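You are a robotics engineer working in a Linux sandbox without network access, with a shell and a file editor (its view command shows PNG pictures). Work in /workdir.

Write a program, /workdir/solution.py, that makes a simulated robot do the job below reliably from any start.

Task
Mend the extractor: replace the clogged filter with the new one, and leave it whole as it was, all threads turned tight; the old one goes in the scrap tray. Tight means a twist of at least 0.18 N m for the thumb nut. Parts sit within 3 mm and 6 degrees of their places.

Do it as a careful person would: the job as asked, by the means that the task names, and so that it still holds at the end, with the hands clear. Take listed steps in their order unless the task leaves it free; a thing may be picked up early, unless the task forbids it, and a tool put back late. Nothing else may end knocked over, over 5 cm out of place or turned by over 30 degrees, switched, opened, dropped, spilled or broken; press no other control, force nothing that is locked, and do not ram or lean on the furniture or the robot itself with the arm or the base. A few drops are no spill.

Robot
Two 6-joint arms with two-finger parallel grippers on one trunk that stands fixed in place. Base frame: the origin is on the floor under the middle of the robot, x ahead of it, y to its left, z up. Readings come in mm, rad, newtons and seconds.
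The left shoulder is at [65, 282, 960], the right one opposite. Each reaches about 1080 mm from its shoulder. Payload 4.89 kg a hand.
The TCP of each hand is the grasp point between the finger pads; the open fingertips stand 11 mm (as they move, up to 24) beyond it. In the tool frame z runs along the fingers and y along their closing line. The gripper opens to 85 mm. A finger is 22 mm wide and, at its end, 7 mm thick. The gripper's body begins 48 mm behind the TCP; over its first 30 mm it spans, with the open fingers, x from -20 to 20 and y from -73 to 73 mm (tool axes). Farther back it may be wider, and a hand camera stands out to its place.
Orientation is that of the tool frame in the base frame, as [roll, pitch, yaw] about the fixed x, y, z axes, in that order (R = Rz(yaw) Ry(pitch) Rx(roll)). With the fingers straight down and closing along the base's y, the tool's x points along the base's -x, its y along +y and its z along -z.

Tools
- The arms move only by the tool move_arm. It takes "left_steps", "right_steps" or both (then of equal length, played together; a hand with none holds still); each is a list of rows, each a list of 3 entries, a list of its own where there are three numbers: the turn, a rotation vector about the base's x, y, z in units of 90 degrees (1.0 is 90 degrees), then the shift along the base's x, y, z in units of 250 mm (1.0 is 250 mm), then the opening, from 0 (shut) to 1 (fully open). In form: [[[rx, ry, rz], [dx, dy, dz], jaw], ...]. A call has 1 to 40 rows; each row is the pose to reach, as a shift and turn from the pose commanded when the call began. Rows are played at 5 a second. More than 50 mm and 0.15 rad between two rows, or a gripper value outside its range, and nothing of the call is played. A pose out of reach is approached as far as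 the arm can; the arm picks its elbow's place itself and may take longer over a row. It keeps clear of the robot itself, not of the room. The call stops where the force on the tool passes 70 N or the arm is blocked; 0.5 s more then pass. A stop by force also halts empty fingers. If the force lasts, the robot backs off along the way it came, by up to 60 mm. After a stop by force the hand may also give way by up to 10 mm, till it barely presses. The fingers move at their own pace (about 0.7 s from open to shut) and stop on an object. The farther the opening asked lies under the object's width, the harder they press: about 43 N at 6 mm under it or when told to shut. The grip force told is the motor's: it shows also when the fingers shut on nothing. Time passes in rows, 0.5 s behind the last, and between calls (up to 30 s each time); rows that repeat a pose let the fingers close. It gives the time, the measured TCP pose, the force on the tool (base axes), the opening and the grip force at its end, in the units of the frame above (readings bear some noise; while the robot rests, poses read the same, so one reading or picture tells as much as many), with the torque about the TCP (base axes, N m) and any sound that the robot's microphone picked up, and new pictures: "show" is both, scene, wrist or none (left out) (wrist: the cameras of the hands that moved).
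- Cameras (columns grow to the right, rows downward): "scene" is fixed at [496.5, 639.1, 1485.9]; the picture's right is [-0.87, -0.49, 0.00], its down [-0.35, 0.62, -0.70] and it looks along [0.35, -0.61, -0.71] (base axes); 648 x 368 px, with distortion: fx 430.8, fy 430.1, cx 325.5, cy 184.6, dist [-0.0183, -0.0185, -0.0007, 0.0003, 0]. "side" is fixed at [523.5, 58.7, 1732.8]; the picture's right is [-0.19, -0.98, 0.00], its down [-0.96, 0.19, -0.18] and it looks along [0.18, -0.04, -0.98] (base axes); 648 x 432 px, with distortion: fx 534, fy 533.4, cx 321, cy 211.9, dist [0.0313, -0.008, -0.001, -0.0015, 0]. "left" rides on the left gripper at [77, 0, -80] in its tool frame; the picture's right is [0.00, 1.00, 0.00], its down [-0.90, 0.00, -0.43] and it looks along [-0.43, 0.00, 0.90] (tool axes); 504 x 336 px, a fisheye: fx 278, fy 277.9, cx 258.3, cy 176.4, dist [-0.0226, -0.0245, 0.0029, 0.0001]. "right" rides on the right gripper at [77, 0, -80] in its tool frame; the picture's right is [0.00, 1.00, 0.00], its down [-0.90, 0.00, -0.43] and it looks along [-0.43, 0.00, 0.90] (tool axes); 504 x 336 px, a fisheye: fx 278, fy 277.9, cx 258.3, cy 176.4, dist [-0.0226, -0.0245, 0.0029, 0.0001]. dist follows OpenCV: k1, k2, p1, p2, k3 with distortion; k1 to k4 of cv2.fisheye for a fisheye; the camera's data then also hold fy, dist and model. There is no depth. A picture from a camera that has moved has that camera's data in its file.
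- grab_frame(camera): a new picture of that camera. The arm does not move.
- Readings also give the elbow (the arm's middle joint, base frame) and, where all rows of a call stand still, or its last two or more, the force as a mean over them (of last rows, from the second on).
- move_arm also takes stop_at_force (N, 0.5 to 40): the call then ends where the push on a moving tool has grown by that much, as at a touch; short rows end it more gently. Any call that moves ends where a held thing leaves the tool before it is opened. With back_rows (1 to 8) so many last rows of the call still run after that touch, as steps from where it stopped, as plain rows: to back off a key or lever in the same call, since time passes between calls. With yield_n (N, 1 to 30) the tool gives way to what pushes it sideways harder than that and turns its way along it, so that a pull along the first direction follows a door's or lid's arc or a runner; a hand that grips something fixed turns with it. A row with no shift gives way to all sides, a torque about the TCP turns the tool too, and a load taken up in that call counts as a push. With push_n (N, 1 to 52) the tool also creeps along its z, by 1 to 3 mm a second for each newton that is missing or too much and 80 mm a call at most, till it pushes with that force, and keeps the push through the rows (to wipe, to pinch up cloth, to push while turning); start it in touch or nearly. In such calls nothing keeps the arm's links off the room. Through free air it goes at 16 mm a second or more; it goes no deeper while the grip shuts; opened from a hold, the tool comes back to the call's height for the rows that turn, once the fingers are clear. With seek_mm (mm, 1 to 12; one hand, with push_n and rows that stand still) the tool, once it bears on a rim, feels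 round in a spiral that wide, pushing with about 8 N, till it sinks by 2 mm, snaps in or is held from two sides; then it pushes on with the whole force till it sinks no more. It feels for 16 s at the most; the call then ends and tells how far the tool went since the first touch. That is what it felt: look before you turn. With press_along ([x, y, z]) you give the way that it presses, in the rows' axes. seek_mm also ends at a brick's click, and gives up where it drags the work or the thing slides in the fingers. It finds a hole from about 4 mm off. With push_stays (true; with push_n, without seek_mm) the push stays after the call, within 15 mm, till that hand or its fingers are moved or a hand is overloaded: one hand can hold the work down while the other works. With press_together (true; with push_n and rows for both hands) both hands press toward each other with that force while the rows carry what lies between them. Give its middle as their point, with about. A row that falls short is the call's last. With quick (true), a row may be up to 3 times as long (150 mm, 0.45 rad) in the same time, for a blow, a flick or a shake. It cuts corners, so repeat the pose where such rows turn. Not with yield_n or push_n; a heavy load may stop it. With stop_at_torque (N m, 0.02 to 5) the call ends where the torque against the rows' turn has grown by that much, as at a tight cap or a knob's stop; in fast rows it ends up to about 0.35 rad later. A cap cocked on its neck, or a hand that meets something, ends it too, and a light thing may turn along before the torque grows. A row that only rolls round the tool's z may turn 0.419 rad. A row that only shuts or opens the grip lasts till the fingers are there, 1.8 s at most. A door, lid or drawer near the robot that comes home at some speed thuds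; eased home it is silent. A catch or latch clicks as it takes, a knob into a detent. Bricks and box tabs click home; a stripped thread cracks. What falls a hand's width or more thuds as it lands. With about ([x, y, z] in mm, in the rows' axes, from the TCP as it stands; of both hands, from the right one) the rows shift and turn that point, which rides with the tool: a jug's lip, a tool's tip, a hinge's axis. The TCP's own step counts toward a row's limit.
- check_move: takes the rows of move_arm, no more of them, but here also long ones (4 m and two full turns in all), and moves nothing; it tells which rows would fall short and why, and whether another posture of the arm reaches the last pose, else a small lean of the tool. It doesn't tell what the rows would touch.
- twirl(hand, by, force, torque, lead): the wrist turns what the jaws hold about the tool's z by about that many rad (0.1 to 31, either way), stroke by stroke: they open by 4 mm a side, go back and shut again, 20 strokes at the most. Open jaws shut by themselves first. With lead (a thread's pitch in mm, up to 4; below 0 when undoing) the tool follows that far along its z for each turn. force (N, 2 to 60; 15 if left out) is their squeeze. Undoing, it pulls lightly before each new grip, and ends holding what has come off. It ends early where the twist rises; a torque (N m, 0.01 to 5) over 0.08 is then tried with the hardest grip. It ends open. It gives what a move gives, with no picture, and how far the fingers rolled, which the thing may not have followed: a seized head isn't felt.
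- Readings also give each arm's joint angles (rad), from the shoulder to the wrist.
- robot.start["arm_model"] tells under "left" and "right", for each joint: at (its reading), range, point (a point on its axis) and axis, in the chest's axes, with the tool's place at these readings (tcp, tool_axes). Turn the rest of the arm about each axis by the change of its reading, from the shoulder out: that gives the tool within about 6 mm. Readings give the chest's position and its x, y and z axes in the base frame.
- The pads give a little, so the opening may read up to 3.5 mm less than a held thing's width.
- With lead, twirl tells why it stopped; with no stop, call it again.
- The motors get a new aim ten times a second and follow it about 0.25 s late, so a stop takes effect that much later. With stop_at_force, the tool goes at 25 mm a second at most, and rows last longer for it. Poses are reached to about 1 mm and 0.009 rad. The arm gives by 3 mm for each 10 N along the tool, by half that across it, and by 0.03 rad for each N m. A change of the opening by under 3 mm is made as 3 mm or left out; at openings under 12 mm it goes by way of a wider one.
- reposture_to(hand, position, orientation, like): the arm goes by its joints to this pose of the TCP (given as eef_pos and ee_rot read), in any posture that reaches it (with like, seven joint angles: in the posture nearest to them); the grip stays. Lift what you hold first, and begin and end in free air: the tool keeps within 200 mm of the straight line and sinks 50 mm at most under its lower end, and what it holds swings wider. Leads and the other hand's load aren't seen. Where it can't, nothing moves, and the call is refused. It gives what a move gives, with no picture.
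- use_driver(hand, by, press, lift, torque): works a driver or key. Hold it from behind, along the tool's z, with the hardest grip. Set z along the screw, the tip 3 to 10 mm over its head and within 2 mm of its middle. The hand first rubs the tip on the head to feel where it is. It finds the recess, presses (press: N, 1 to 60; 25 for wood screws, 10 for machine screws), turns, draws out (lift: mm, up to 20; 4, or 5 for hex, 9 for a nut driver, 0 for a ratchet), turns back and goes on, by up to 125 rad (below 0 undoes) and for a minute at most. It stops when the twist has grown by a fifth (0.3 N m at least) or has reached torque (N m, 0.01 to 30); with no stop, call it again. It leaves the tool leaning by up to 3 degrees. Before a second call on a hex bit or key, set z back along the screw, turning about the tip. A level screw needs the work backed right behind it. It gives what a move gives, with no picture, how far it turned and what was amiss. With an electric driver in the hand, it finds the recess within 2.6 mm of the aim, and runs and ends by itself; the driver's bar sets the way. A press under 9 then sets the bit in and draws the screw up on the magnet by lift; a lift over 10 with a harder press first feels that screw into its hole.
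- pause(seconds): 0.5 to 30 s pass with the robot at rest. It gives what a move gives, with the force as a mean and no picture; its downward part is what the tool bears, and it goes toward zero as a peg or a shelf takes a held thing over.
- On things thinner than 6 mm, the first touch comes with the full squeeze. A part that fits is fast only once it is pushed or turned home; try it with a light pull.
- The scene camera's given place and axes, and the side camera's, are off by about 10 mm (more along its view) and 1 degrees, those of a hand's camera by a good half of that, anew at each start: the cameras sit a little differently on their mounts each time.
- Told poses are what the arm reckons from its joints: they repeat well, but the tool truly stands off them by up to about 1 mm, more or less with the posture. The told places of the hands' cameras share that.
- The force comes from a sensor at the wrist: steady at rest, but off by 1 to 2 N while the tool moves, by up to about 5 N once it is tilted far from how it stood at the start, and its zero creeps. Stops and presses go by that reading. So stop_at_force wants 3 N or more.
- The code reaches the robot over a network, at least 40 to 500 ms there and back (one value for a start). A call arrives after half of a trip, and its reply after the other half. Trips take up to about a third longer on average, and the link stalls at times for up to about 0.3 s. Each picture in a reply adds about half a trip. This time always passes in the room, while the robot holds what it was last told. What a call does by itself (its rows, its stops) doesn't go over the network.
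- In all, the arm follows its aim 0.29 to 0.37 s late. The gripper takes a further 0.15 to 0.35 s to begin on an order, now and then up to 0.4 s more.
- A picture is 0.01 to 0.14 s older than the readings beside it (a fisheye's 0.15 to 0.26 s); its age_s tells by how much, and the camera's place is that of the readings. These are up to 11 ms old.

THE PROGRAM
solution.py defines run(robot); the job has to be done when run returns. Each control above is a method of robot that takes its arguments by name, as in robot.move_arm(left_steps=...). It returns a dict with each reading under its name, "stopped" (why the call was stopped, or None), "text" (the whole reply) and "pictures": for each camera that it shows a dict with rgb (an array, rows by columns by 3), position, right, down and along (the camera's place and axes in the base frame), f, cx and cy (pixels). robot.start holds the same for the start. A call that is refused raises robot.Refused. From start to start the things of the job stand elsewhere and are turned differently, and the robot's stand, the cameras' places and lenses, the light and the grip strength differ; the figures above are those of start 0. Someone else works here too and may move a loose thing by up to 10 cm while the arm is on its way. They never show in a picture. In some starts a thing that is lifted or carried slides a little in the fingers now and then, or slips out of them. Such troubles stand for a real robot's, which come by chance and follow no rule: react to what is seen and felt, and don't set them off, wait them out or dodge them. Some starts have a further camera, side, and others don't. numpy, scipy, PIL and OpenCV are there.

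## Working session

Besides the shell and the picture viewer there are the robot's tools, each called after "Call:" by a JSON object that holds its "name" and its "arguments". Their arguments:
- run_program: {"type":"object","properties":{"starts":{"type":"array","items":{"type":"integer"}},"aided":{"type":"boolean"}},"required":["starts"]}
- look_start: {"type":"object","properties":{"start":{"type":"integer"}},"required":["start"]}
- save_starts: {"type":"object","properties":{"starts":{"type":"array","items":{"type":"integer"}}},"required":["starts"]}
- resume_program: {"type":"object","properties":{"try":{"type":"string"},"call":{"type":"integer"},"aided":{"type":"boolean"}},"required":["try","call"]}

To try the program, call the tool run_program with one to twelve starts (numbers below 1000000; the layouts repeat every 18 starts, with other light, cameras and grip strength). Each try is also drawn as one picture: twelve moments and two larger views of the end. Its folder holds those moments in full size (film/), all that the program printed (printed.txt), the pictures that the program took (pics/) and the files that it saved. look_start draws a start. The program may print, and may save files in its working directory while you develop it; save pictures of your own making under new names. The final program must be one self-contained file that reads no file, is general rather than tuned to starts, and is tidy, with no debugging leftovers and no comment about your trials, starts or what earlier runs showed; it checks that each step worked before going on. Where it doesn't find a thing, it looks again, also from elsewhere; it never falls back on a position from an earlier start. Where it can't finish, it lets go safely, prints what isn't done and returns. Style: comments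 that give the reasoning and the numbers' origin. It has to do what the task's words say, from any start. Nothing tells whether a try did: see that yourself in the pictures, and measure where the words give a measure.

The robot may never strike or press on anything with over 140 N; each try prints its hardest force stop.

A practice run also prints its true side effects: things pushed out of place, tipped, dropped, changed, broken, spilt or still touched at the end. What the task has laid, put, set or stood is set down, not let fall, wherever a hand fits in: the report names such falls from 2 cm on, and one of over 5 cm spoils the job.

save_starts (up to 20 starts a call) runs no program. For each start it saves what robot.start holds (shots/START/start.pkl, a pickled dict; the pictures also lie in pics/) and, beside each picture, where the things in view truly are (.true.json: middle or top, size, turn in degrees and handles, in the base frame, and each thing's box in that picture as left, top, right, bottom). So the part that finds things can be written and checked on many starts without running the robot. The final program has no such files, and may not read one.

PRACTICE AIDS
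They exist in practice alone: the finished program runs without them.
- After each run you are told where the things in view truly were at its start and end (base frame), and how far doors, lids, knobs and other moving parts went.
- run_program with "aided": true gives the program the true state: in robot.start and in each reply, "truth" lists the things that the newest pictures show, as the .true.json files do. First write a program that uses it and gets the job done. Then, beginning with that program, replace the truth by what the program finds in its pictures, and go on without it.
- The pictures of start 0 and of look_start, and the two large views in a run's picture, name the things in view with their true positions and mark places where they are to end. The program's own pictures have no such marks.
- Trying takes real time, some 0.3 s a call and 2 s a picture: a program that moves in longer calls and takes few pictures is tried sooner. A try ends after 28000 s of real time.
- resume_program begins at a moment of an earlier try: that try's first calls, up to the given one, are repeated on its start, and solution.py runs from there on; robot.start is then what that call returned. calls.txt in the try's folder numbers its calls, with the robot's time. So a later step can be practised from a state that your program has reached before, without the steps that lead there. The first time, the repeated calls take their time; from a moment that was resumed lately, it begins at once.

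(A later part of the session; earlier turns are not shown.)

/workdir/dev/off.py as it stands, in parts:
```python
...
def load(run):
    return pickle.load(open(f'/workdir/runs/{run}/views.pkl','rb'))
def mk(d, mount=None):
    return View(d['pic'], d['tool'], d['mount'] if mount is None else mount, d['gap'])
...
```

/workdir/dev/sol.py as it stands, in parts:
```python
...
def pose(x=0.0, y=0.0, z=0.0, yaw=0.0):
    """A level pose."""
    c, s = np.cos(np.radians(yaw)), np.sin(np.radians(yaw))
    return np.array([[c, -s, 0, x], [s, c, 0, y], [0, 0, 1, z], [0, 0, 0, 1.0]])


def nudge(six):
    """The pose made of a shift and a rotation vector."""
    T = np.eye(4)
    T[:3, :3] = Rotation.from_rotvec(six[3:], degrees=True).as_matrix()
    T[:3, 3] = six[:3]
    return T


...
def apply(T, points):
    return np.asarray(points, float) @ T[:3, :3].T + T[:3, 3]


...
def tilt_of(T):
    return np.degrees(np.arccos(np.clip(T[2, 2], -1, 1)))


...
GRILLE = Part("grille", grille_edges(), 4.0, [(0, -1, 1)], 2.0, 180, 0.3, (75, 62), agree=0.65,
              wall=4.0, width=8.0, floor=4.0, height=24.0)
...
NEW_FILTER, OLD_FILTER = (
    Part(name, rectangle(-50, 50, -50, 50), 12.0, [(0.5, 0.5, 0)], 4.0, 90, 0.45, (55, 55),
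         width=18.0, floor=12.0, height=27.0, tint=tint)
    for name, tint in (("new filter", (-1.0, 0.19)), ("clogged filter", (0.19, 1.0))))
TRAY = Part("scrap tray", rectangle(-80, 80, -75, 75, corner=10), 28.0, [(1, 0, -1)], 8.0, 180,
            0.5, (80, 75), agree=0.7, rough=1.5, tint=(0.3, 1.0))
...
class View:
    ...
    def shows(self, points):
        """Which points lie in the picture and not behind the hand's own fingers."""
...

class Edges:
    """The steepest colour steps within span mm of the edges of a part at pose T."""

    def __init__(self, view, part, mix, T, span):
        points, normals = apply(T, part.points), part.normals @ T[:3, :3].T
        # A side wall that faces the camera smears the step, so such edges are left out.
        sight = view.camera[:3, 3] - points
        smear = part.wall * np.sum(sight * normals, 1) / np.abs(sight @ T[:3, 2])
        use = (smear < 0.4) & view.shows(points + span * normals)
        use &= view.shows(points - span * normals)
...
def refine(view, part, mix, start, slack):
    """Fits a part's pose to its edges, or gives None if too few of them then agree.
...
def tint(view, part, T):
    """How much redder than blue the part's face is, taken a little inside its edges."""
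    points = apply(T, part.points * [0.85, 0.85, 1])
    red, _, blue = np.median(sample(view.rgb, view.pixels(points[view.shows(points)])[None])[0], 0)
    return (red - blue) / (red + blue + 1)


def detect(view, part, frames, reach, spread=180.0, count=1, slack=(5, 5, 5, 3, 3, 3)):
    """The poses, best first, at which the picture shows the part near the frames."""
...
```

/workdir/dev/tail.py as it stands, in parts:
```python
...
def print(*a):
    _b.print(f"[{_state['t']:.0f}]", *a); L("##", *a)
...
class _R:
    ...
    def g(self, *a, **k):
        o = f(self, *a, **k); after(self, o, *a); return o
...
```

```bash
cd /workdir; sed -n 900,1400p dev/sol.py; cat dev/tail.py; cat dev/off.py; cat dev/mk.sh
```

```text
        raise Miss("the thumb nut doesn't come off")

    def take_off_nut(self, end):
        hand = self.handiest(self.stud(end))
        hand.jaw = NUT.width + 14
        height = self.nut_height(hand, end)
        if height is not None:
            hand.home = self.stud(end, hand, THREAD_START)
            self.unscrew(hand, end, height if height > 2 else 0.0)
        else:  # it has slipped out of the fingers
            T, _ = self.find(NUT, self.stud(end))
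            if T[2, 3] < self.bench + 8:
                self.places[end] = T
                return
            hand, _ = self.pick(NUT, T, [T])
        hand.home = place = self.parking(hand, self.stud(end))
        self.put(hand, pose(*place[:3, 3], yaw_of(hand.tool @ hand.hold) - yaw_of(hand.tool)))
        self.places[end] = place

    def fit_nut(self, end):
        hand = self.handiest(self.stud(end))
        hand.jaw = NUT.width + 14
        if self.nut_height(hand, end) is None:
            T, _ = self.find(NUT, self.places[end])
            rest = self.stud(end, hand, THREAD_START)
            goals = [rest @ pose(yaw=turn) for turn in range(0, 360, 30)]
            _, goal = self.pick(NUT, T, goals, [hand])
            self.put(hand, goal, STUD_TIP - THREAD_START)
        for _ in range(6):  # a call gives two turns or more, and six are needed
            # From 4.5 mm up the tips can follow the thread for a call and not rub the grille.
            self.straddle(hand, end, 4.5)
            if "torque" in hand.twirl(31, 20, TIGHT):
                break
        else:
            raise Miss("the thumb nut doesn't tighten")
        height = self.nut_height(hand, end)
        if height is None or height > 1.5:  # tight too soon: it has been started askew
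            hand.home = self.places[end]
            self.unscrew(hand, end, height or 0.0)
            raise Miss("the thumb nut has jammed before it reached the grille")

    # ---- the grille and the filters

    def take_off_grille(self):
        if GRILLE not in self.places:
            self.places[GRILLE] = self.parking(self.handiest(self.rim))
        place = self.places[GRILLE]
        T, _ = self.find(GRILLE, self.rim)
        if T[2, 3] > self.bench + 3:  # else it has slipped out of the fingers onto the bench
            hand, _ = self.pick(GRILLE, T, [place])
            hand.home = place
            if hand.move(raised(hand.aim, STUD_TIP + 4), 4.0, 15):
                hand.let_go()
                raise Miss("the grille doesn't lift off")
            self.put(hand, place)
            T = self.lies_at(hand, GRILLE, place, 10)
        self.places[GRILLE] = T

    def find_tray(self):
        T, _ = self.find(TRAY, self.places.get(TRAY))
        self.places[TRAY] = pose(*T[:2, 3], self.bench, yaw_of(T))
        return raised(self.places[TRAY], TRAY_FLOOR)

    def scrap_old_filter(self):
        floor = self.find_tray()
        T, view = self.find(OLD_FILTER, self.places.get(OLD_FILTER, raised(self.rim, WELL_FLOOR)))
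        if self.in_well(T):
            self.pleats = 90 * round((yaw_of(along_pleats(view, T)) - yaw_of(self.rim)) / 90)
        if apart(T, floor) < 25 and T[2, 3] < floor[2, 3] + 3 and tilt_of(T) < 3:
            return
        hand, goal = self.pick(OLD_FILTER, T, [floor @ pose(yaw=turn) for turn in range(0, 360, 90)])
        hand.home = goal
        self.put(hand, goal)
        self.places[OLD_FILTER] = goal
        self.lies_at(hand, OLD_FILTER, goal, 12)

    def fit_new_filter(self):
        T, _ = self.find(NEW_FILTER, self.places.get(NEW_FILTER))
        T, view = self.find(NEW_FILTER, T)  # from close by, the pleats show
        self.places[NEW_FILTER] = T = along_pleats(view, T)
        turns = (self.pleats, self.pleats + 180)
        hand, goal = self.pick(NEW_FILTER, T, [self.rim @ pose(0, 0, WELL_FLOOR, t) for t in turns])
        goal = hand.rim @ inv(self.rim) @ goal
        self.put(hand, goal, -WELL_FLOOR)
        self.lies_at(hand, NEW_FILTER, goal, 2.5)

    def fit_grille(self):
        T, _ = self.find(GRILLE, self.places[GRILLE])
        self.places[GRILLE] = T
        # Either way round would fit; this is the way it came off.
        T = T if abs(wrap(yaw_of(T) - yaw_of(self.rim), 360)) < 90 else T @ pose(yaw=180)
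        hand, _ = self.pick(GRILLE, T, [self.rim])
        self.put(hand, hand.rim, STUD_TIP)
        self.lies_at(hand, GRILLE, hand.rim, 2.0)

    def leave(self):
        self.recover()
        for hand in self.hands:
            self.retire(hand)


def run(robot):
    job = Job(robot)
    steps = [("find the extractor", job.survey),
             ("take off the first thumb nut", job.take_off_nut, 1),
             ("take off the second thumb nut", job.take_off_nut, -1),
             ("take off the grille", job.take_off_grille),
             ("put the clogged filter in the scrap tray", job.scrap_old_filter),
             ("fit the new filter", job.fit_new_filter),
             ("fit the grille", job.fit_grille),
             ("fit and tighten the first thumb nut", job.fit_nut, 1),
             ("fit and tighten the second thumb nut", job.fit_nut, -1)]
    try:
        while steps:
            job.persist(*steps[0][1:])
            print(f"done: {steps.pop(0)[0]}")
    except (Stuck, Miss, robot.Refused) as trouble:
        print(f"Stopped, for {trouble}. Not done: " + "; ".join(step[0] for step in steps))
    try:
        job.leave()
    except (Miss, robot.Refused) as trouble:
        print(f"The hands aren't back at rest, for {trouble}")


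# ======================= development tail (not part of the final program)
import pickle as _pk, sys as _sys, traceback as _tb, builtins as _b
_log = open("log.txt", "w"); _views = []; _state = {"t": 0, "truth": None}
def L(*a):
    _b.print(f"[{_state['t']:7.1f}]", *a, file=_log, flush=True)
def print(*a):
    _b.print(f"[{_state['t']:.0f}]", *a); L("##", *a)
np.set_printoptions(precision=2, suppress=True, linewidth=200)
def _f(T): return f"{T[:3,3]} yaw {yaw_of(T):.2f} tilt {tilt_of(T):.1f}"
class _R:
    def __init__(s, r): s._r = r; s.start = r.start; s.Refused = r.Refused
    def __getattr__(s, n):
        def call(**k):
            r = getattr(s._r, n)(**k)
            _state['t'] = r.get('time_s', _state['t']); _state['truth'] = r.get('truth')
            h = k.get('hand') or ('left' if 'left_steps' in k else 'right' if 'right_steps' in k else None)
            if h:
                ex = [x for x in r['text'].split('\n') if not x.startswith(('left_','right_','time_s','chest','left joints','right joints','stopped'))]
                fr = [f.name for f in _tb.extract_stack()[-9:-1] if f.name not in ('play','<genexpr>','g','move','travel')]
                L(' ', '>'.join(fr[-2:]), h[0], *r[h+'_eef_pos'], '|', *np.round(np.degrees(r[h+'_ee_rot']),1), 'F', *r[h+'_force'], 'T', r[h+'_torque'][2], 'g', r[h+'_finger_gap'], (r['stopped'] or '').replace('the force on the tool changed by as much as was asked','TOUCH').replace('stopped in ','')[:70], ex or '')
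            return r
        return call
_look = Hand.look
def _look2(self):
    v = _look(self)
    _views.append(dict(t=_state['t'], hand=self.name, pic=v.lens, tool=v.tool, mount=self.mount, gap=v.gap, truth=_state['truth'], rim=self.rim, part=self.part and self.part.name, hold=self.hold, by=_tb.extract_stack()[-2].name))
    v.n = len(_views) - 1
    return v
Hand.look = _look2
_detect = detect
def detect(view, part, *a, **k):
    o = list(_detect(view, part, *a, **k)); tr = _views[view.n]['truth'] or []
    s = ''
    for T in o:
        s += ' | ' + _f(T)
        c = [t for t in tr if part.name in t['name'] and 'centre' in t]
        if c:
            t = min(c, key=lambda t: np.linalg.norm(np.array(t['centre']) - T[:3, 3]))
            s += f" ERR {apply(T,[0,0,t['size'][2]/2]) - t['centre']} {wrap(yaw_of(T)-t['yaw'],90) if part.period else 0:.1f} tilt {t['tilt']}"
    L('DET', view.n, _tb.extract_stack()[-2].name, part.name, s)
    return o
detect = (lambda f: f)(detect)
def _wrap(cls, name, after):
    f = getattr(cls, name)
    def g(self, *a, **k):
        o = f(self, *a, **k); after(self, o, *a); return o
    g.__name__ = name; setattr(cls, name, g)
_wrap(Job, 'calibrate', lambda s, o, h: L('CAL', h.name, _f(h.rim), h.mount[:3, 3]))
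_wrap(Job, 'feel_grille', lambda s, o, h: L('FEEL', h.name, _f(s.rim)))
_wrap(Job, 'nut_height', lambda s, o, h, e: L('NUTH', len(_views) - 1, o))
_wrap(Job, 'parking', lambda s, o, *a: L('PARK', len(_views) - 1, _f(o)))
_wrap(Hand, 'check_hold', lambda s, o: L('HOLD', _f(s.hold)))
_run = run
def run(robot):
    try: _run(_R(robot))
    except Exception: L(_tb.format_exc()); raise
    finally: _pk.dump(_views, open('views.pkl', 'wb'))
"""offline helpers: rebuild Views from a run's views.pkl"""
import sys, pickle, importlib, time
sys.path.insert(0,'/workdir/dev')
import numpy as np, cv2
import sol
from sol import *
np.set_printoptions(precision=2, suppress=True, linewidth=200)
def load(run):
    return pickle.load(open(f'/workdir/runs/{run}/views.pkl','rb'))
def mk(d, mount=None):
    return View(d['pic'], d['tool'], d['mount'] if mount is None else mount, d['gap'])
def f(T): return f"{T[:3,3]} yaw {yaw_of(T):.2f} tilt {tilt_of(T):.1f}"
def draw(v, items=(), sc=2, crop=None, label=''):
    im=cv2.resize(v.lens['rgb'][...,::-1].copy(),None,fx=sc,fy=sc,interpolation=cv2.INTER_CUBIC)
    for part,T,col in items:
        P=apply(T,part.points); s=v.shows(P)
        for p,ok in zip(v.pixels(P),s):
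            cv2.circle(im,tuple(int(round(c*16)) for c in (p+0.5)*sc-0.5),16,col if ok else (128,128,128),-1,cv2.LINE_AA,4)
    if crop: im=im[crop[1]*sc:crop[3]*sc,crop[0]*sc:crop[2]*sc].copy()
    cv2.putText(im,label,(5,15),0,0.5,(0,0,255),1)
    return im
def sheet(ims,cols,out='/workdir/dev/g.png'):
    ims=list(ims)
    while len(ims)%cols: ims.append(np.zeros_like(ims[0]))
    cv2.imwrite(out,np.vstack([np.hstack(ims[r:r+cols]) for r in range(0,len(ims),cols)]))
if __name__=='__main__':
    run=sys.argv[1]; V=load(run); cols=int(sys.argv[2]); sc=int(sys.argv[3])
    sheet([draw(mk(V[int(i)]),sc=sc,label=f"{i} {V[int(i)]['by']}") for i in sys.argv[4:]],cols)
cd /workdir; cat dev/sol.py dev/tail.py > solution.py; python3 -m py_compile solution.py && echo ok
```

```bash
cd /workdir; ls runs; ls runs/011_start1; cat runs/011_start1/printed.txt; ls shots | head -50; ls dev
```

```text
002_start0
003_start0
004_start0
005_start0
006_start0
007_start0
007_start10
007_start14
007_start5
008_start0
009_start0
009_start10
009_start14
010_start0
010_start10
011_start0
011_start1
011_start10
011_start12
011_start13
011_start14
011_start15
011_start2
011_start4
011_start5
011_start7
011_start8
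calls.txt
film
film.png
log.txt
pics
printed.txt
solution.py
views.pkl
[65] done: find the extractor
[305]   the thumb nut slipped out of the fingers; trying again
[330] Stopped, for there is no room on the bench. Not done: take off the first thumb nut; take off the second thumb nut; take off the grille; put the clogged filter in the scrap tray; fit the new filter; fit the grille; fit and tighten the first thumb nut; fit and tighten the second thumb nut
0
1
10
11
12
13
14
15
16
17
2
3
4
5
6
7
8
9
M0.pkl
base.py
cam.py
exp_servo.py
g.png
grid.py
lst.py
m_left0.png
m_left1.png
m_right0.png
m_right1.png
m_scene0.png
m_scene1.png
m_side0.png
m_side1.png
mk.sh
mont.py
off.py
sol.py
sol_v1.py
sol_v2.py
t1.py
t10.py
t11.py
t12.py
t13.py
t2.py
t3.py
t4.py
t5.py
t6.py
t7.py
t8.py
t9.py
tail.py
vis.py
```

View /workdir/start0/pics/000_side.png

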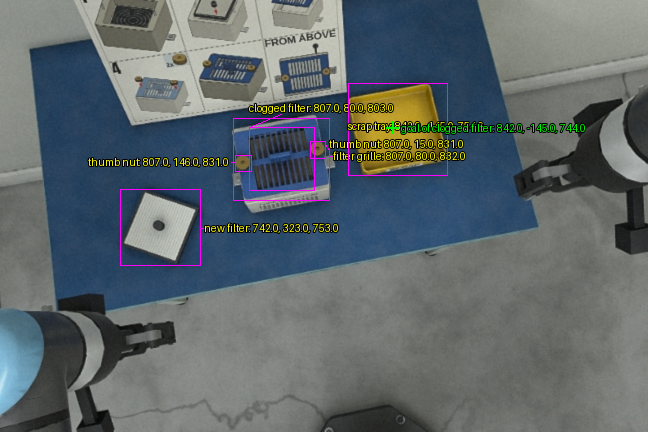

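```bash
cd /workdir; grep -n "DET 1[3-9]\|slipped" runs/011_start1/log.txt | cut -c1-260; python3 dev/off.py 011_start1 2 2 14 16 17 18
```

```text
51:[  304.8] ##   the thumb nut slipped out of the fingers; trying again
55:[  310.6] DET 15 sightings thumb nut  | [794.35 137.87 823.34] yaw 90.09 tilt 13.7 ERR [-0.36 -0.59 -2.38] 0.0 tilt 20 | [807.14  14.5  823.37] yaw 90.28 tilt 0.9 ERR [ 0.02  0.46 -0.13] 0.0 tilt 0 | [794.48 139.18 824.46] yaw 89.23 tilt 17.5 ERR [-0.44  0.
58:[  318.5] DET 16 confirm thumb nut  | [793.26 138.05 827.17] yaw 89.25 tilt 17.7 ERR [-1.66 -1.19  1.32] 0.0 tilt 20 | [793.62 138.39 827.05] yaw 89.17 tilt 18.5 ERR [-1.35 -0.96  1.16] 0.0 tilt 20
59:[  318.5] DET 17 confirm thumb nut  | [793.19 138.21 827.09] yaw 89.23 tilt 17.5 ERR [-1.73 -0.96  1.24] 0.0 tilt 20 | [793.71 138.45 826.96] yaw 89.07 tilt 18.5 ERR [-1.34 -0.78  1.07] 0.0 tilt 20
61:[  320.1] DET 18 confirm thumb nut  | [793.33 138.1  827.22] yaw 89.17 tilt 17.8 ERR [-1.65 -1.04  1.37] 0.0 tilt 20 | [793.52 138.08 827.49] yaw 88.98 tilt 18.8 ERR [-1.61 -1.08  1.59] 0.0 tilt 20
```

View /workdir/dev/g.png

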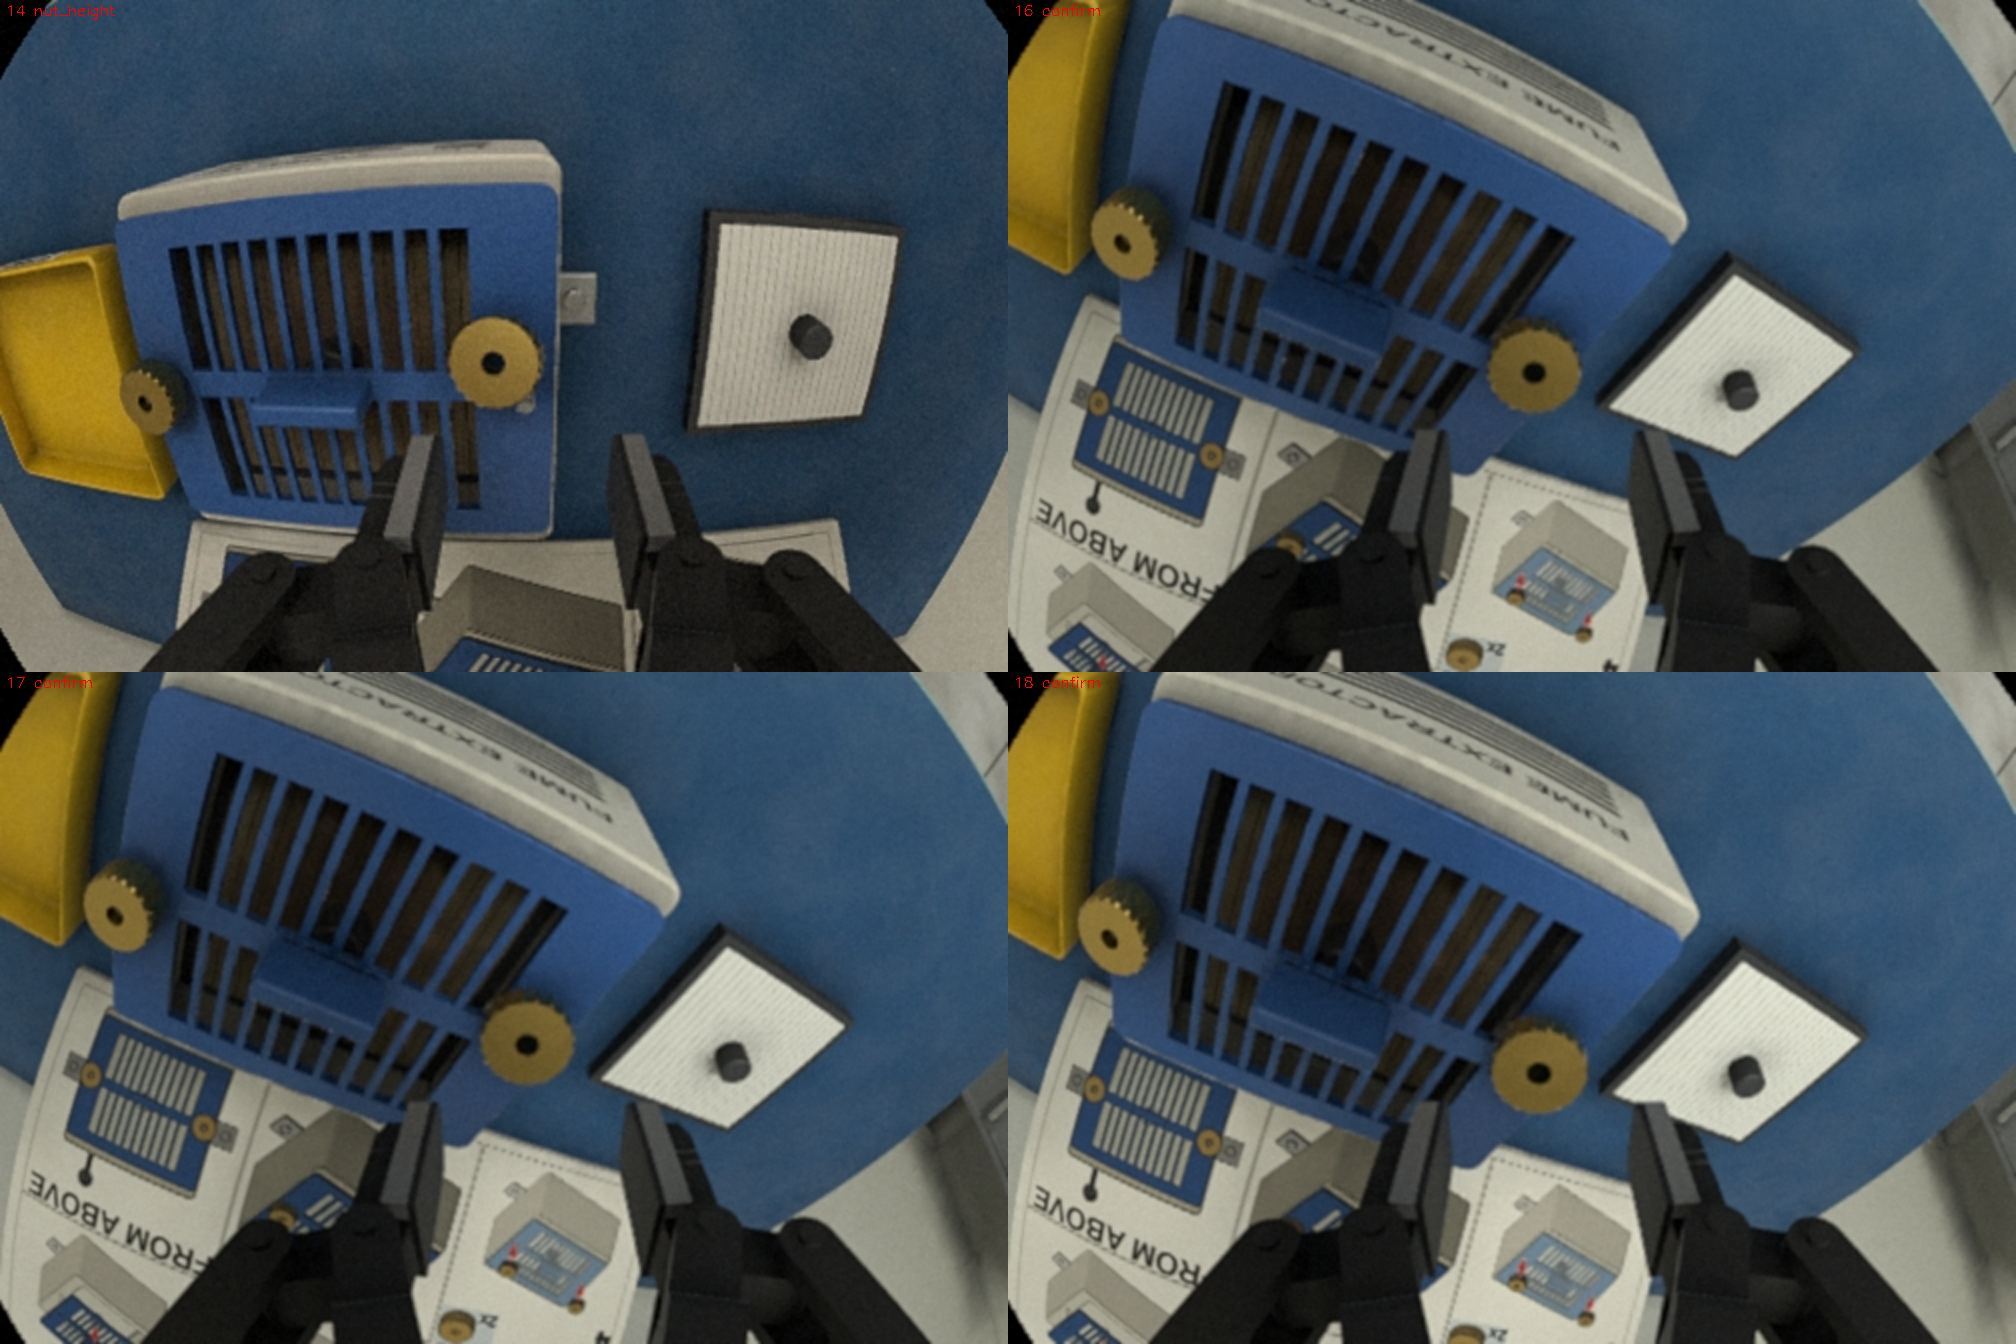

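```bash
cd /workdir; python3 - <<'E'
import re
s=open('dev/sol.py').read()
s=s.replace('''class Edges:
    """The steepest colour steps''','''def outlines(view, part, mix):
    """Rough poses at any tilt, from the corners of the picture's four-sided patches."""
    lens = view.lens
    matrix = np.array([[lens["f"], 0, lens["cx"]], [0, lens["fy"], lens["cy"]], [0, 0, 1]])
    x, y = np.abs(part.points[:, :2]).max(0)
    face = np.array([[x, y, 0], [x, -y, 0], [-x, -y, 0], [-x, y, 0]])
    image = cv2.GaussianBlur(view.rgb @ mix, (0, 0), 1.0)
    for threshold in np.linspace(image.min(), image.max(), 16)[2:-1]:
        for patch in cv2.findContours(np.uint8(image > threshold), cv2.RETR_LIST,
                                      cv2.CHAIN_APPROX_SIMPLE)[0]:
            if not 2000 < cv2.contourArea(patch) < 60000:  # pixels, from 350 to 150 mm away
                continue
            hull = cv2.convexHull(cv2.fisheye.undistortPoints(
                patch.astype(np.float32), matrix, np.array(lens["dist"])))
            if len(hull) < 5:
                continue
            corners = cv2.approxPolyN(hull, 4).reshape(4, 2).astype(float)
            for first in range(part.period // 90):
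                _, turns, shifts, errors = cv2.solvePnPGeneric(
                    face, np.roll(corners, first, 0), np.eye(3), None, flags=cv2.SOLVEPNP_IPPE)
                for turn, shift, error in zip(turns, shifts, errors):
                    if error * lens["f"] < 4:
                        T = view.camera @ nudge([*shift[:, 0], *np.degrees(turn[:, 0])])
                        yield T @ pose(z=-part.top)


class Edges:
    """The steepest colour steps''')
open('dev/sol.py','w').write(s)
E
cat > dev/t14.py <<'E'
from off import *
import sys
names={'filter grille':GRILLE,'new filter':NEW_FILTER,'clogged filter':OLD_FILTER}
def test(run, idx=None, by=('find','lies_at','look_from')):
    V=load(run)
    for i,d in enumerate(V):
        if idx is not None and i not in idx: continue
        if idx is None and (d['by'] not in by or d['part'] or i<14): continue
        v=mk(d)
        for t in d['truth'] or []:
            if t['name'] in names and 'centre' in t:
                p=names[t['name']]; c=np.array(t['centre'])
                if v.shows(c+np.array([[55,55,0],[-55,55,0],[55,-55,0],[-55,-55,0]])).sum()<4: continue
                t0=time.time()
                C=list(outlines(v,p,p.mixes[0])); t1=time.time()
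                near=[T for T in C if np.linalg.norm(apply(T,[0,0,t['size'][2]/2])-c)<25]
                out=''
                for T in near:
                    F=refine(v,p,p.mixes[0],T,(5,5,5,3,3,3))
                    if F is not None:
                        out=f"rough {apply(T,[0,0,t['size'][2]/2])-c} {tilt_of(T):.0f} fit {apply(F,[0,0,t['size'][2]/2])-c} tilt {tilt_of(F):.1f}/{t['tilt']}"; break
                print(run,i,t['name'],c,len(C),len(near),out,f'{t1-t0:.2f}s')
if __name__=='__main__':
    test('011_start0'); test('011_start5')
E
cd dev; python3 t14.py 2>&1 | cut -c1-200 | head -70
```

```text
011_start0 19 new filter [742. 323. 753.] 18 10 rough [-4.77 -8.64 12.49] 1 fit [-2.67 -5.21  7.72] tilt 0.3/0 0.02s
011_start0 19 filter grille [807.  80. 832.] 15 0  0.01s
011_start0 19 clogged filter [807.  80. 803.] 18 0  0.02s
011_start0 20 new filter [742. 323. 753.] 20 8 rough [-0.5  -8.86 12.12] 1 fit [ 0.03 -2.23  4.1 ] tilt 0.3/0 0.02s
011_start0 20 filter grille [807.  80. 832.] 25 2 rough [0.25 0.99 3.13] 5 fit [-0.31  0.15 -1.09] tilt 0.0/0 0.02s
011_start0 20 clogged filter [807.  80. 803.] 20 0  0.02s
011_start0 24 new filter [742. 323. 753.] 20 8 rough [-0.48 -9.08 11.74] 0 fit [ 0.11 -2.58  3.83] tilt 0.1/0 0.02s
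011_start0 24 filter grille [807.  81. 832.] 26 2 rough [0.32 0.35 3.63] 5 fit [-0.06 -0.44 -1.  ] tilt 0.2/0 0.02s
011_start0 24 clogged filter [807.  80. 803.] 20 0  0.03s
011_start0 29 filter grille [687. -97. 752.] 2 1 rough [-0.41 -0.04 -1.34] 4 fit [-0.53  0.3  -1.03] tilt 0.0/0 0.01s
011_start0 30 new filter [742. 323. 753.] 16 9 rough [ -5.7  -11.37  14.95] 1 fit [-1.7  -3.78  5.31] tilt 0.1/0 0.02s
011_start0 30 filter grille [687. -97. 752.] 13 1 rough [-1.2  -2.37 -4.94] 2 fit [-0.91 -1.09 -2.51] tilt 0.2/0 0.01s
011_start0 30 clogged filter [807.  80. 803.] 16 0  0.02s
011_start0 31 new filter [742. 323. 753.] 22 7 rough [ -0.61 -12.01  14.5 ] 1 fit [ 0.26 -2.53  4.22] tilt 0.0/0 0.02s
011_start0 31 clogged filter [807.  80. 803.] 22 2 rough [ 0.72 -0.03  2.95] 2 fit [ 0.05 -0.02  0.43] tilt 0.8/0 0.02s
011_start0 35 clogged filter [ 829. -144.  757.] 8 4 rough [-2.11 -0.29  7.43] 2 fit [-0.22 -0.16  1.44] tilt 0.8/0 0.02s
011_start0 36 new filter [742. 323. 753.] 20 9 rough [ -5.38 -11.    14.64] 1 fit [-3.18 -6.91  9.66] tilt 0.5/0 0.02s
011_start0 36 filter grille [687. -97. 752.] 12 1 rough [-0.68 -3.74 -8.07] 2 fit [-0.71 -0.44 -1.53] tilt 0.4/0 0.01s
011_start0 37 new filter [742. 323. 753.] 9 9 rough [-3.41 -0.6   7.45] 3 fit [0.2  0.11 0.75] tilt 0.2/0 0.01s
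011_start0 43 new filter [807.  80. 803.] 23 8 rough [-0.94 -0.34  6.21] 1 fit [0.47 0.01 0.78] tilt 0.3/0 0.02s
011_start0 43 clogged filter [ 829. -144.  757.] 23 2 rough [-0.1   0.04  0.57] 1 fit [-0.2  -0.21 -0.01] tilt 0.0/0 0.02s
011_start0 44 filter grille [687. -97. 752.] 5 1 rough [-2.17 -0.02  1.77] 3 fit [-0.4   0.52 -1.16] tilt 0.0/0 0.01s
011_start0 50 new filter [807.  80. 803.] 5 0  0.02s
011_start0 50 filter grille [807.  80. 832.] 22 1 rough [0.66 0.61 0.84] 3 fit [ 0.07  0.16 -0.71] tilt 0.0/0 0.02s
011_start0 50 clogged filter [ 829. -144.  757.] 5 1 rough [ 0.59 -2.04 -1.91] 1 fit [-0.12 -1.21 -0.96] tilt 0.0/0 0.02s
011_start5 19 new filter [757. 252. 753.] 26 14 rough [-7.62 -8.73 14.81] 1 fit [-4.88 -5.02  8.93] tilt 0.5/0 0.02s
011_start5 19 filter grille [807.  30. 832.] 23 0  0.01s
011_start5 19 clogged filter [807.  30. 803.] 26 0  0.02s
011_start5 20 new filter [757. 252. 753.] 20 8 rough [-2.84 -9.95 14.25] 1 fit [-1.52 -2.22  3.88] tilt 0.4/0 0.02s
011_start5 20 filter grille [807.  30. 832.] 21 1 rough [ 0.96  0.92 -1.5 ] 4 fit [-0.55 -0.29 -1.11] tilt 0.3/0 0.03s
011_start5 20 clogged filter [807.  30. 803.] 20 0  0.02s
011_start5 25 filter grille [ 690. -147.  752.] 11 1 rough [ 0.02  0.62 -1.76] 4 fit [-0.3   0.04 -0.75] tilt 0.0/0 0.01s
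011_start5 26 new filter [757. 252. 753.] 13 9 rough [ -7.69 -11.19  16.52] 1 fit [-2.32 -2.92  4.84] tilt 0.4/0 0.02s
011_start5 26 filter grille [ 690. -147.  752.] 12 1 rough [-0.3  -3.17 -6.08] 2 fit [-0.53 -1.24 -0.89] tilt 0.0/0 0.01s
011_start5 26 clogged filter [807.  30. 803.] 13 0  0.02s
011_start5 27 new filter [757. 252. 753.] 39 9 rough [-2.57 -8.95 12.51] 1 fit [-1.36 -1.74  3.9 ] tilt 0.4/0 0.03s
011_start5 27 clogged filter [807.  30. 803.] 39 4 rough [-1.11  0.34  6.48] 3 fit [-0.04 -0.28  0.27] tilt 0.0/0 0.03s
011_start5 31 clogged filter [ 838. -192.  757.] 5 3 rough [-2.35 -1.09  5.69] 1 fit [-0.73 -1.04  1.34] tilt 0.6/0 0.02s
011_start5 32 new filter [757. 252. 753.] 19 9 rough [ -7.91 -10.83  16.45] 1 fit [-2.64 -2.76  5.27] tilt 0.6/0 0.02s
011_start5 32 filter grille [ 690. -147.  752.] 12 1 rough [-0.3  -2.97 -6.73] 1 fit [-0.53 -1.38 -2.02] tilt 0.0/0 0.01s
011_start5 33 new filter [757. 252. 753.] 10 9 rough [-5.23 -0.95 11.21] 2 fit [-0.98 -0.26  1.55] tilt 0.3/0 0.02s
011_start5 39 new filter [807.  30. 803.] 23 8 rough [-1.47 -0.19  6.33] 1 fit [-0.2  -0.15  1.19] tilt 0.2/0 0.02s
011_start5 39 clogged filter [ 838. -192.  757.] 23 1 rough [ 0.17 -2.98 -1.21] 0 fit [-0.86 -0.82  0.85] tilt 0.1/0 0.02s
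011_start5 40 filter grille [ 690. -147.  752.] 0 0  0.01s
011_start5 46 new filter [807.  30. 803.] 14 0  0.02s
011_start5 46 filter grille [807.  30. 832.] 13 2 rough [0.18 0.19 3.57] 5 fit [ 0.36 -0.28 -0.75] tilt 0.2/0 0.01s
011_start5 46 clogged filter [ 838. -192.  757.] 14 1 rough [ 0.39 -3.02 -2.31] 0 fit [-0.72 -1.01 -0.09] tilt 0.3/0 0.02s
```

```bash
cd /workdir/dev; cat > t15.py <<'E'
from off import *
for run,idx in (('009_start0',range(41,47)),('009_start10',range(38,50))):
    V=load(run)
    for i in idx:
        if i>=len(V): break
        d=V[i]; v=mk(d)
        t=[t for t in d['truth'] or [] if t['name']=='clogged filter' and 'centre' in t]
        if not t or t[0]['tilt']<5: continue
        t=t[0]; c=np.array(t['centre']); p=OLD_FILTER
        print(run,i,d.get('by'),c,t['tilt'],'cam',v.camera[:3,3])
        e=lambda T:f"{apply(T,[0,0,t['size'][2]/2])-c} t{tilt_of(T):.1f}"
        print('   ladder',[e(T) for T in detect(v,p,[pose(c[0],c[1],z) for z in range(740,841,10)],100,count=2)])
        C=[T for T in outlines(v,p,p.mixes[0]) if np.linalg.norm(T[:3,3]-c)<60]
        print('   outl',[(e(F) if F is not None else None) for F in (refine(v,p,p.mixes[0],T,(5,5,5,3,3,3)) for T in C)])
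E
python3 t15.py | cut -c1-260
```

```text
009_start0 41 look_from [ 820. -123.  770.] 13 cam [ 734.49 -124.07  974.57]
   ladder []
   outl ['[ 0.55 -0.11 -0.94] t12.9', '[ 0.6  -0.11 -1.06] t12.9', '[ 0.64 -0.11 -1.17] t12.9', '[ 0.67 -0.11 -1.25] t12.9']
009_start0 42 look_from [ 820. -123.  770.] 13 cam [ 730.9    79.08 1018.01]
   ladder ['[-9.17 59.32 73.13] t1.4']
   outl []
009_start0 43 confirm [ 820. -123.  770.] 13 cam [729.21 -84.13 982.93]
   ladder ['[-19.07  -3.92  72.74] t1.6']
   outl ['[ 0.32 -0.61 -0.53] t12.8', '[ 0.42 -0.65 -0.79] t12.8', '[ 0.48 -0.68 -0.96] t12.8', '[-19.06  -3.93  72.69] t1.6', '[ 0.54 -0.71 -1.13] t12.8']
009_start0 44 look_from [ 820. -123.  770.] 13 cam [ 753.69 -143.66  975.87]
   ladder []
   outl ['[ 0.59 -0.35 -0.77] t12.9', '[ 0.62 -0.35 -0.88] t12.9', '[ 0.65 -0.34 -0.97] t12.9', '[ 0.67 -0.33 -1.05] t12.9']
009_start0 45 look_from [ 820. -123.  770.] 13 cam [ 730.74   78.7  1017.68]
   ladder ['[-17.56  51.47  83.96] t1.3']
   outl []
009_start0 46 confirm [ 820. -123.  770.] 13 cam [728.89 -84.4  982.22]
   ladder ['[-19.23  -3.93  72.28] t1.6']
   outl ['[ 0.41 -0.53 -1.04] t12.8', '[ 0.5  -0.56 -1.26] t12.9', '[ 0.55 -0.59 -1.4 ] t12.9', '[ 0.61 -0.61 -1.57] t12.9']
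009_start10 42 check_hold [ 871. -273.  772.] 11 cam [ 797.01 -276.44  877.46]
   ladder ['[ 0.37 -0.52 -0.5 ] t10.6']
   outl ['[ 0.36 -0.52 -0.5 ] t10.6', '[ 0.37 -0.52 -0.5 ] t10.6']
009_start10 43 look_from [ 871. -273.  770.] 13 cam [ 796.74 -276.69  968.44]
   ladder []
   outl ['[ 0.78 -0.55 -0.32] t12.9', '[ 0.83 -0.55 -0.47] t12.9', '[ 0.86 -0.55 -0.58] t12.9']
009_start10 44 look_from [ 871. -273.  770.] 13 cam [ 782.7   -73.37 1011.25]
   ladder ['[-17.12  50.24  82.89] t0.8']
   outl []
009_start10 45 confirm [ 871. -273.  770.] 13 cam [ 778.25 -226.28  984.9 ]
   ladder ['[-19.41  -1.53  73.39] t1.2']
   outl [None, '[ 0.95 -0.69  0.25] t12.8', '[ 1.08 -0.76 -0.07] t12.8']
009_start10 46 look_from [ 871. -273.  770.] 13 cam [ 816.3  -297.88  968.97]
   ladder []
   outl ['[ 0.9  -1.   -1.09] t12.9', '[ 0.91 -1.   -1.15] t12.9', '[ 0.93 -0.99 -1.22] t12.9']
009_start10 47 look_from [ 871. -273.  770.] 13 cam [ 782.77  -73.26 1011.42]
   ladder ['[-17.17  50.23  82.74] t0.8']
   outl []
009_start10 48 confirm [ 871. -273.  770.] 13 cam [ 778.93 -226.41  984.77]
   ladder ['[-19.08  -1.42  73.54] t0.8']
   outl ['[ 1.24 -0.61 -0.16] t12.8', '[ 1.28 -0.63 -0.25] t12.8', '[ 1.35 -0.67 -0.44] t12.9']
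009_start10 49 look_from [ 871. -273.  770.] 13 cam [ 816.4  -298.56  968.46]
   ladder []
   outl ['[ 0.94 -0.38 -1.01] t12.9', '[ 0.95 -0.37 -1.06] t12.9', None, '[ 0.97 -0.37 -1.13] t12.9']
```

```bash
cd /workdir/dev; cat > t16.py <<'E'
from off import *
import glob,os
names={'new filter':NEW_FILTER,'clogged filter':OLD_FILTER,'scrap tray':TRAY}
for run in sorted(glob.glob('/workdir/runs/011_*')):
    run=os.path.basename(run); V=load(run); o={}
    for i,d in enumerate(V):
        if d['by']!='look_from' or d['part'] or i<14: continue
        v=mk(d)
        for t in d['truth'] or []:
            if t['name'] in names and 'centre' in t:
                p=names[t['name']]; c=np.array(t['centre'])
                T=pose(c[0],c[1],c[2]-t['size'][2]/2,t['yaw'])
                if v.shows(apply(T,p.points)).mean()<0.8: continue
                gr=[g for g in d['truth'] if g['name']=='filter grille' and g['centre'][2]>800]
                if gr and c[2]>790: continue
                o.setdefault(p.name,[]).append(tint(v,p,T))
    print(run,{k:np.round([min(x),max(x)],2).tolist() for k,x in o.items()})
E
python3 t16.py | cut -c1-260; grep -n "twirl\|unscrew\|fit_nut" ../runs/011_start0/log.txt | grep -v "straddle\|play\|DET" | cut -c1-330 | head -20
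```

```text
011_start0 {'new filter': [0.03999999910593033, 0.05000000074505806], 'scrap tray': [0.7699999809265137, 0.8299999833106995], 'clogged filter': [0.25, 0.27000001072883606]}
011_start1 {'new filter': [0.07000000029802322, 0.07000000029802322], 'scrap tray': [0.8600000143051147, 0.8600000143051147]}
011_start10 {'new filter': [0.019999999552965164, 0.05000000074505806], 'scrap tray': [0.75, 0.8299999833106995], 'clogged filter': [0.25, 0.25999999046325684]}
011_start12 {'new filter': [-0.0, 0.019999999552965164], 'scrap tray': [0.7099999785423279, 0.8100000023841858], 'clogged filter': [0.20999999344348907, 0.23999999463558197]}
011_start13 {'new filter': [0.03999999910593033, 0.03999999910593033], 'scrap tray': [0.7699999809265137, 0.8399999737739563], 'clogged filter': [0.2199999988079071, 0.25999999046325684]}
011_start14 {'new filter': [0.029999999329447746, 0.029999999329447746], 'scrap tray': [0.7599999904632568, 0.8199999928474426], 'clogged filter': [0.25, 0.28999999165534973]}
011_start15 {'new filter': [0.0, 0.009999999776482582], 'scrap tray': [0.7400000095367432, 0.8100000023841858], 'clogged filter': [0.20999999344348907, 0.23999999463558197]}
011_start2 {'new filter': [0.07000000029802322, 0.07999999821186066], 'scrap tray': [0.800000011920929, 0.8399999737739563], 'clogged filter': [0.25999999046325684, 0.28999999165534973]}
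011_start4 {'new filter': [0.05000000074505806, 0.09000000357627869], 'scrap tray': [0.75, 0.8399999737739563], 'clogged filter': [0.27000001072883606, 0.3100000023841858]}
011_start5 {'new filter': [0.05000000074505806, 0.05999999865889549], 'scrap tray': [0.8100000023841858, 0.8399999737739563], 'clogged filter': [0.25999999046325684, 0.33000001311302185]}
011_start7 {'new filter': [0.03999999910593033, 0.05000000074505806], 'scrap tray': [0.7699999809265137, 0.7799999713897705], 'clogged filter': [0.23999999463558197, 0.25999999046325684]}
011_start8 {'new filter': [0.029999999329447746, 0.029999999329447746], 'scrap tray': [0.7599999904632568, 0.8299999833106995], 'clogged filter': [0.2199999988079071, 0.25999999046325684]}
41:[  154.3]   unscrew>twirl l 807.0 145.5 851.5 | -179.3 0.1 -40.0 F 0.0 0.3 -0.1 T 0.0 g 38.8  ['fingers rolled: -15.01', 'strokes: 6']
43:[  223.0]   unscrew>twirl l 806.8 145.5 854.2 | -179.5 0.1 -40.6 F -0.6 0.7 0.2 T 0.01 g 38.8  ['fingers rolled: -12.566', 'strokes: 5']
45:[  289.5]   unscrew>twirl l 806.6 145.9 860.6 | -179.7 0.2 -40.5 F -0.5 0.1 -0.2 T 0.0 g 26.0 it has come off its thread and is still held ['fingers rolled: -12.566', 'strokes: 5']
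46:[  291.6]   take_off_nut>unscrew l 806.6 145.9 874.6 | -179.7 0.2 -40.5 F 0.6 -0.1 -0.8 T 0.01 g 26.0  
61:[  392.2]   unscrew>twirl l 806.9 14.7 851.7 | -179.5 0.1 -50.4 F -0.5 0.5 -0.1 T 0.0 g 38.8  ['fingers rolled: -14.835', 'strokes: 6']
63:[  460.5]   unscrew>twirl l 806.9 14.4 854.1 | -179.5 0.5 -50.6 F 0.0 0.3 -0.1 T 0.0 g 38.8  ['fingers rolled: -12.566', 'strokes: 5']
65:[  529.3]   unscrew>twirl l 807.3 14.6 856.6 | -179.8 0.5 -51.0 F -0.8 0.3 -0.2 T 0.01 g 38.8  ['fingers rolled: -12.566', 'strokes: 5']
67:[  596.7]   unscrew>twirl l 807.2 14.7 856.5 | 180.0 0.2 -90.1 F -0.2 0.5 -0.1 T 0.01 g 38.4  ['fingers rolled: -8.692', 'strokes: 5']
69:[  632.6]   unscrew>twirl l 807.4 14.9 861.0 | 179.8 0.2 -50.3 F 0.1 0.1 -0.8 T 0.0 g 25.3 it has come off its thread and is still held ['fingers rolled: -6.981', 'strokes: 3']
70:[  634.8]   take_off_nut>unscrew l 807.3 15.1 875.3 | 179.8 0.2 -50.3 F -0.1 0.7 -1.3 T -0.01 g 25.3  
204:[  875.6]   fit_nut>pick l 671.4 147.0 821.7 | -179.7 0.0 165.1 F -1.1 0.3 0.4 T 0.0 g 44.1  
206:[  877.6]   fit_nut>pick l 671.1 146.9 792.4 | -179.7 0.0 165.1 F -0.5 0.5 0.8 T 0.01 g 44.1  
208:[  879.5]   fit_nut>pick l 671.3 146.7 786.4 | 179.9 -0.3 164.6 F 0.0 0.2 0.3 T 0.01 g 44.1  
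209:[  882.2]   fit_nut>pick l 671.7 146.7 765.6 | 179.9 -0.3 164.6 F -0.6 1.0 0.3 T 0.01 g 44.1  
219:[  896.8]   fit_nut>put l 807.2 145.4 855.8 | 179.2 0.2 164.9 F -0.4 0.3 -0.1 T -0.01 g 25.3 row 8 (left hand): TOUCH; the commanded pose now lies on the row's lin 
222:[  969.2]   fit_nut>twirl l 806.6 145.4 850.0 | -180.0 -0.2 16.1 F -1.1 1.0 -0.3 T -0.01 g 38.0  ['fingers rolled: 18.326', 'strokes: 7']
224:[ 1035.4]   fit_nut>twirl l 807.6 146.1 849.9 | 179.5 -0.6 16.8 F -1.2 1.1 0.2 T -0.01 g 38.0  ['fingers rolled: 15.708', 'strokes: 6']
226:[ 1073.4]   fit_nut>twirl l 807.0 145.6 851.0 | 180.0 -0.2 -171.7 F -0.7 0.4 0.2 T 0.0 g 38.4 the twist at the wrist rose to the torque asked for ['fingers rolled: 3.944', 'strokes: 4']
237:[ 1087.9]   fit_nut>pick l 671.1 56.4 822.3 | -179.8 0.1 164.9 F -0.9 0.6 0.7 T 0.0 g 44.1  
239:[ 1089.9]   fit_nut>pick l 671.2 56.3 792.5 | -179.8 0.1 164.9 F -0.4 0.8 0.6 T 0.0 g 44.1  
```

Call:
{"name": "save_starts", "arguments": {"starts": [100,101,102,103,104,105,106,107,108,109,110,111,112,113,114,115,116,117,118,119]}}

```text
shots/100: start.pkl, pics/000_scene.true.json, pics/000_right.true.json, pics/000_left.true.json, pics/000_side.true.json
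shots/101: start.pkl, pics/000_scene.true.json, pics/000_right.true.json, pics/000_left.true.json, pics/000_side.true.json
shots/102: start.pkl, pics/000_scene.true.json, pics/000_right.true.json, pics/000_left.true.json, pics/000_side.true.json
shots/103: start.pkl, pics/000_scene.true.json, pics/000_right.true.json, pics/000_left.true.json, pics/000_side.true.json
shots/104: start.pkl, pics/000_scene.true.json, pics/000_right.true.json, pics/000_left.true.json, pics/000_side.true.json
shots/105: start.pkl, pics/000_scene.true.json, pics/000_right.true.json, pics/000_left.true.json, pics/000_side.true.json
shots/106: start.pkl, pics/000_scene.true.json, pics/000_right.true.json, pics/000_left.true.json, pics/000_side.true.json
shots/107: start.pkl, pics/000_scene.true.json, pics/000_right.true.json, pics/000_left.true.json, pics/000_side.true.json
shots/108: start.pkl, pics/000_scene.true.json, pics/000_right.true.json, pics/000_left.true.json, pics/000_side.true.json
shots/109: start.pkl, pics/000_scene.true.json, pics/000_right.true.json, pics/000_left.true.json, pics/000_side.true.json
shots/110: start.pkl, pics/000_scene.true.json, pics/000_right.true.json, pics/000_left.true.json, pics/000_side.true.json
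shots/111: start.pkl, pics/000_scene.true.json, pics/000_right.true.json, pics/000_left.true.json, pics/000_side.true.json
shots/112: start.pkl, pics/000_scene.true.json, pics/000_right.true.json, pics/000_left.true.json, pics/000_side.true.json
shots/113: start.pkl, pics/000_scene.true.json, pics/000_right.true.json, pics/000_left.true.json, pics/000_side.true.json
shots/114: start.pkl, pics/000_scene.true.json, pics/000_right.true.json, pics/000_left.true.json, pics/000_side.true.json
shots/115: start.pkl, pics/000_scene.true.json, pics/000_right.true.json, pics/000_left.true.json, pics/000_side.true.json
shots/116: start.pkl, pics/000_scene.true.json, pics/000_right.true.json, pics/000_left.true.json, pics/000_side.true.json
shots/117: start.pkl, pics/000_scene.true.json, pics/000_right.true.json, pics/000_left.true.json, pics/000_side.true.json
shots/118: start.pkl, pics/000_scene.true.json, pics/000_right.true.json, pics/000_left.true.json, pics/000_side.true.json
shots/119: start.pkl, pics/000_scene.true.json, pics/000_right.true.json, pics/000_left.true.json, pics/000_side.true.json
```

```bash
cd /workdir; cat > dev/t17.py <<'E'
import pickle,glob,numpy as np,cv2,os
R=[];ims=[]
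for s in list(range(18))+list(range(100,120)):
    st=pickle.load(open(f'shots/{s}/start.pkl','rb'))
    row=[]
    for h in('left','right'):
        im=st['pictures'][h]['rgb'].astype(float)
        b=cv2.blur(im,(5,5)); r,g,bl=b[...,0],b[...,1],b[...,2]
        t=(r-bl)/(r+bl+1)
        grey=(abs(t)<0.14)&(g>70); blue=(t<-0.17)&(g>25)
        row+= [np.median(t[grey]),np.median(g[grey]),np.median(t[blue]) if blue.sum()>500 else np.nan,np.median(g[blue]) if blue.sum()>500 else np.nan]
    R.append(row); 
    if s>=100: ims.append(cv2.resize(st['pictures']['left']['rgb'][...,::-1],None,fx=.6,fy=.6,interpolation=cv2.INTER_AREA))
R=np.array(R).reshape(-1,4); np.set_printoptions(precision=3,suppress=True)
print('old',np.nanmin(R[:36],0),np.nanmax(R[:36],0)); print('new',np.nanmin(R[36:],0),np.nanmax(R[36:],0)); print(np.nanstd(R,0))
cv2.imwrite('dev/g.png',np.vstack([np.hstack(ims[i:i+5]) for i in range(0,20,5)]))
E
python3 dev/t17.py
```

```text
old [ -0.008 108.     -0.399  58.04 ] [  0.082 166.56   -0.315  93.68 ]
new [-0.013 99.6   -0.407 59.76 ] [  0.121 168.56   -0.277 102.24 ]
[ 0.026 14.733  0.025  9.324]
```

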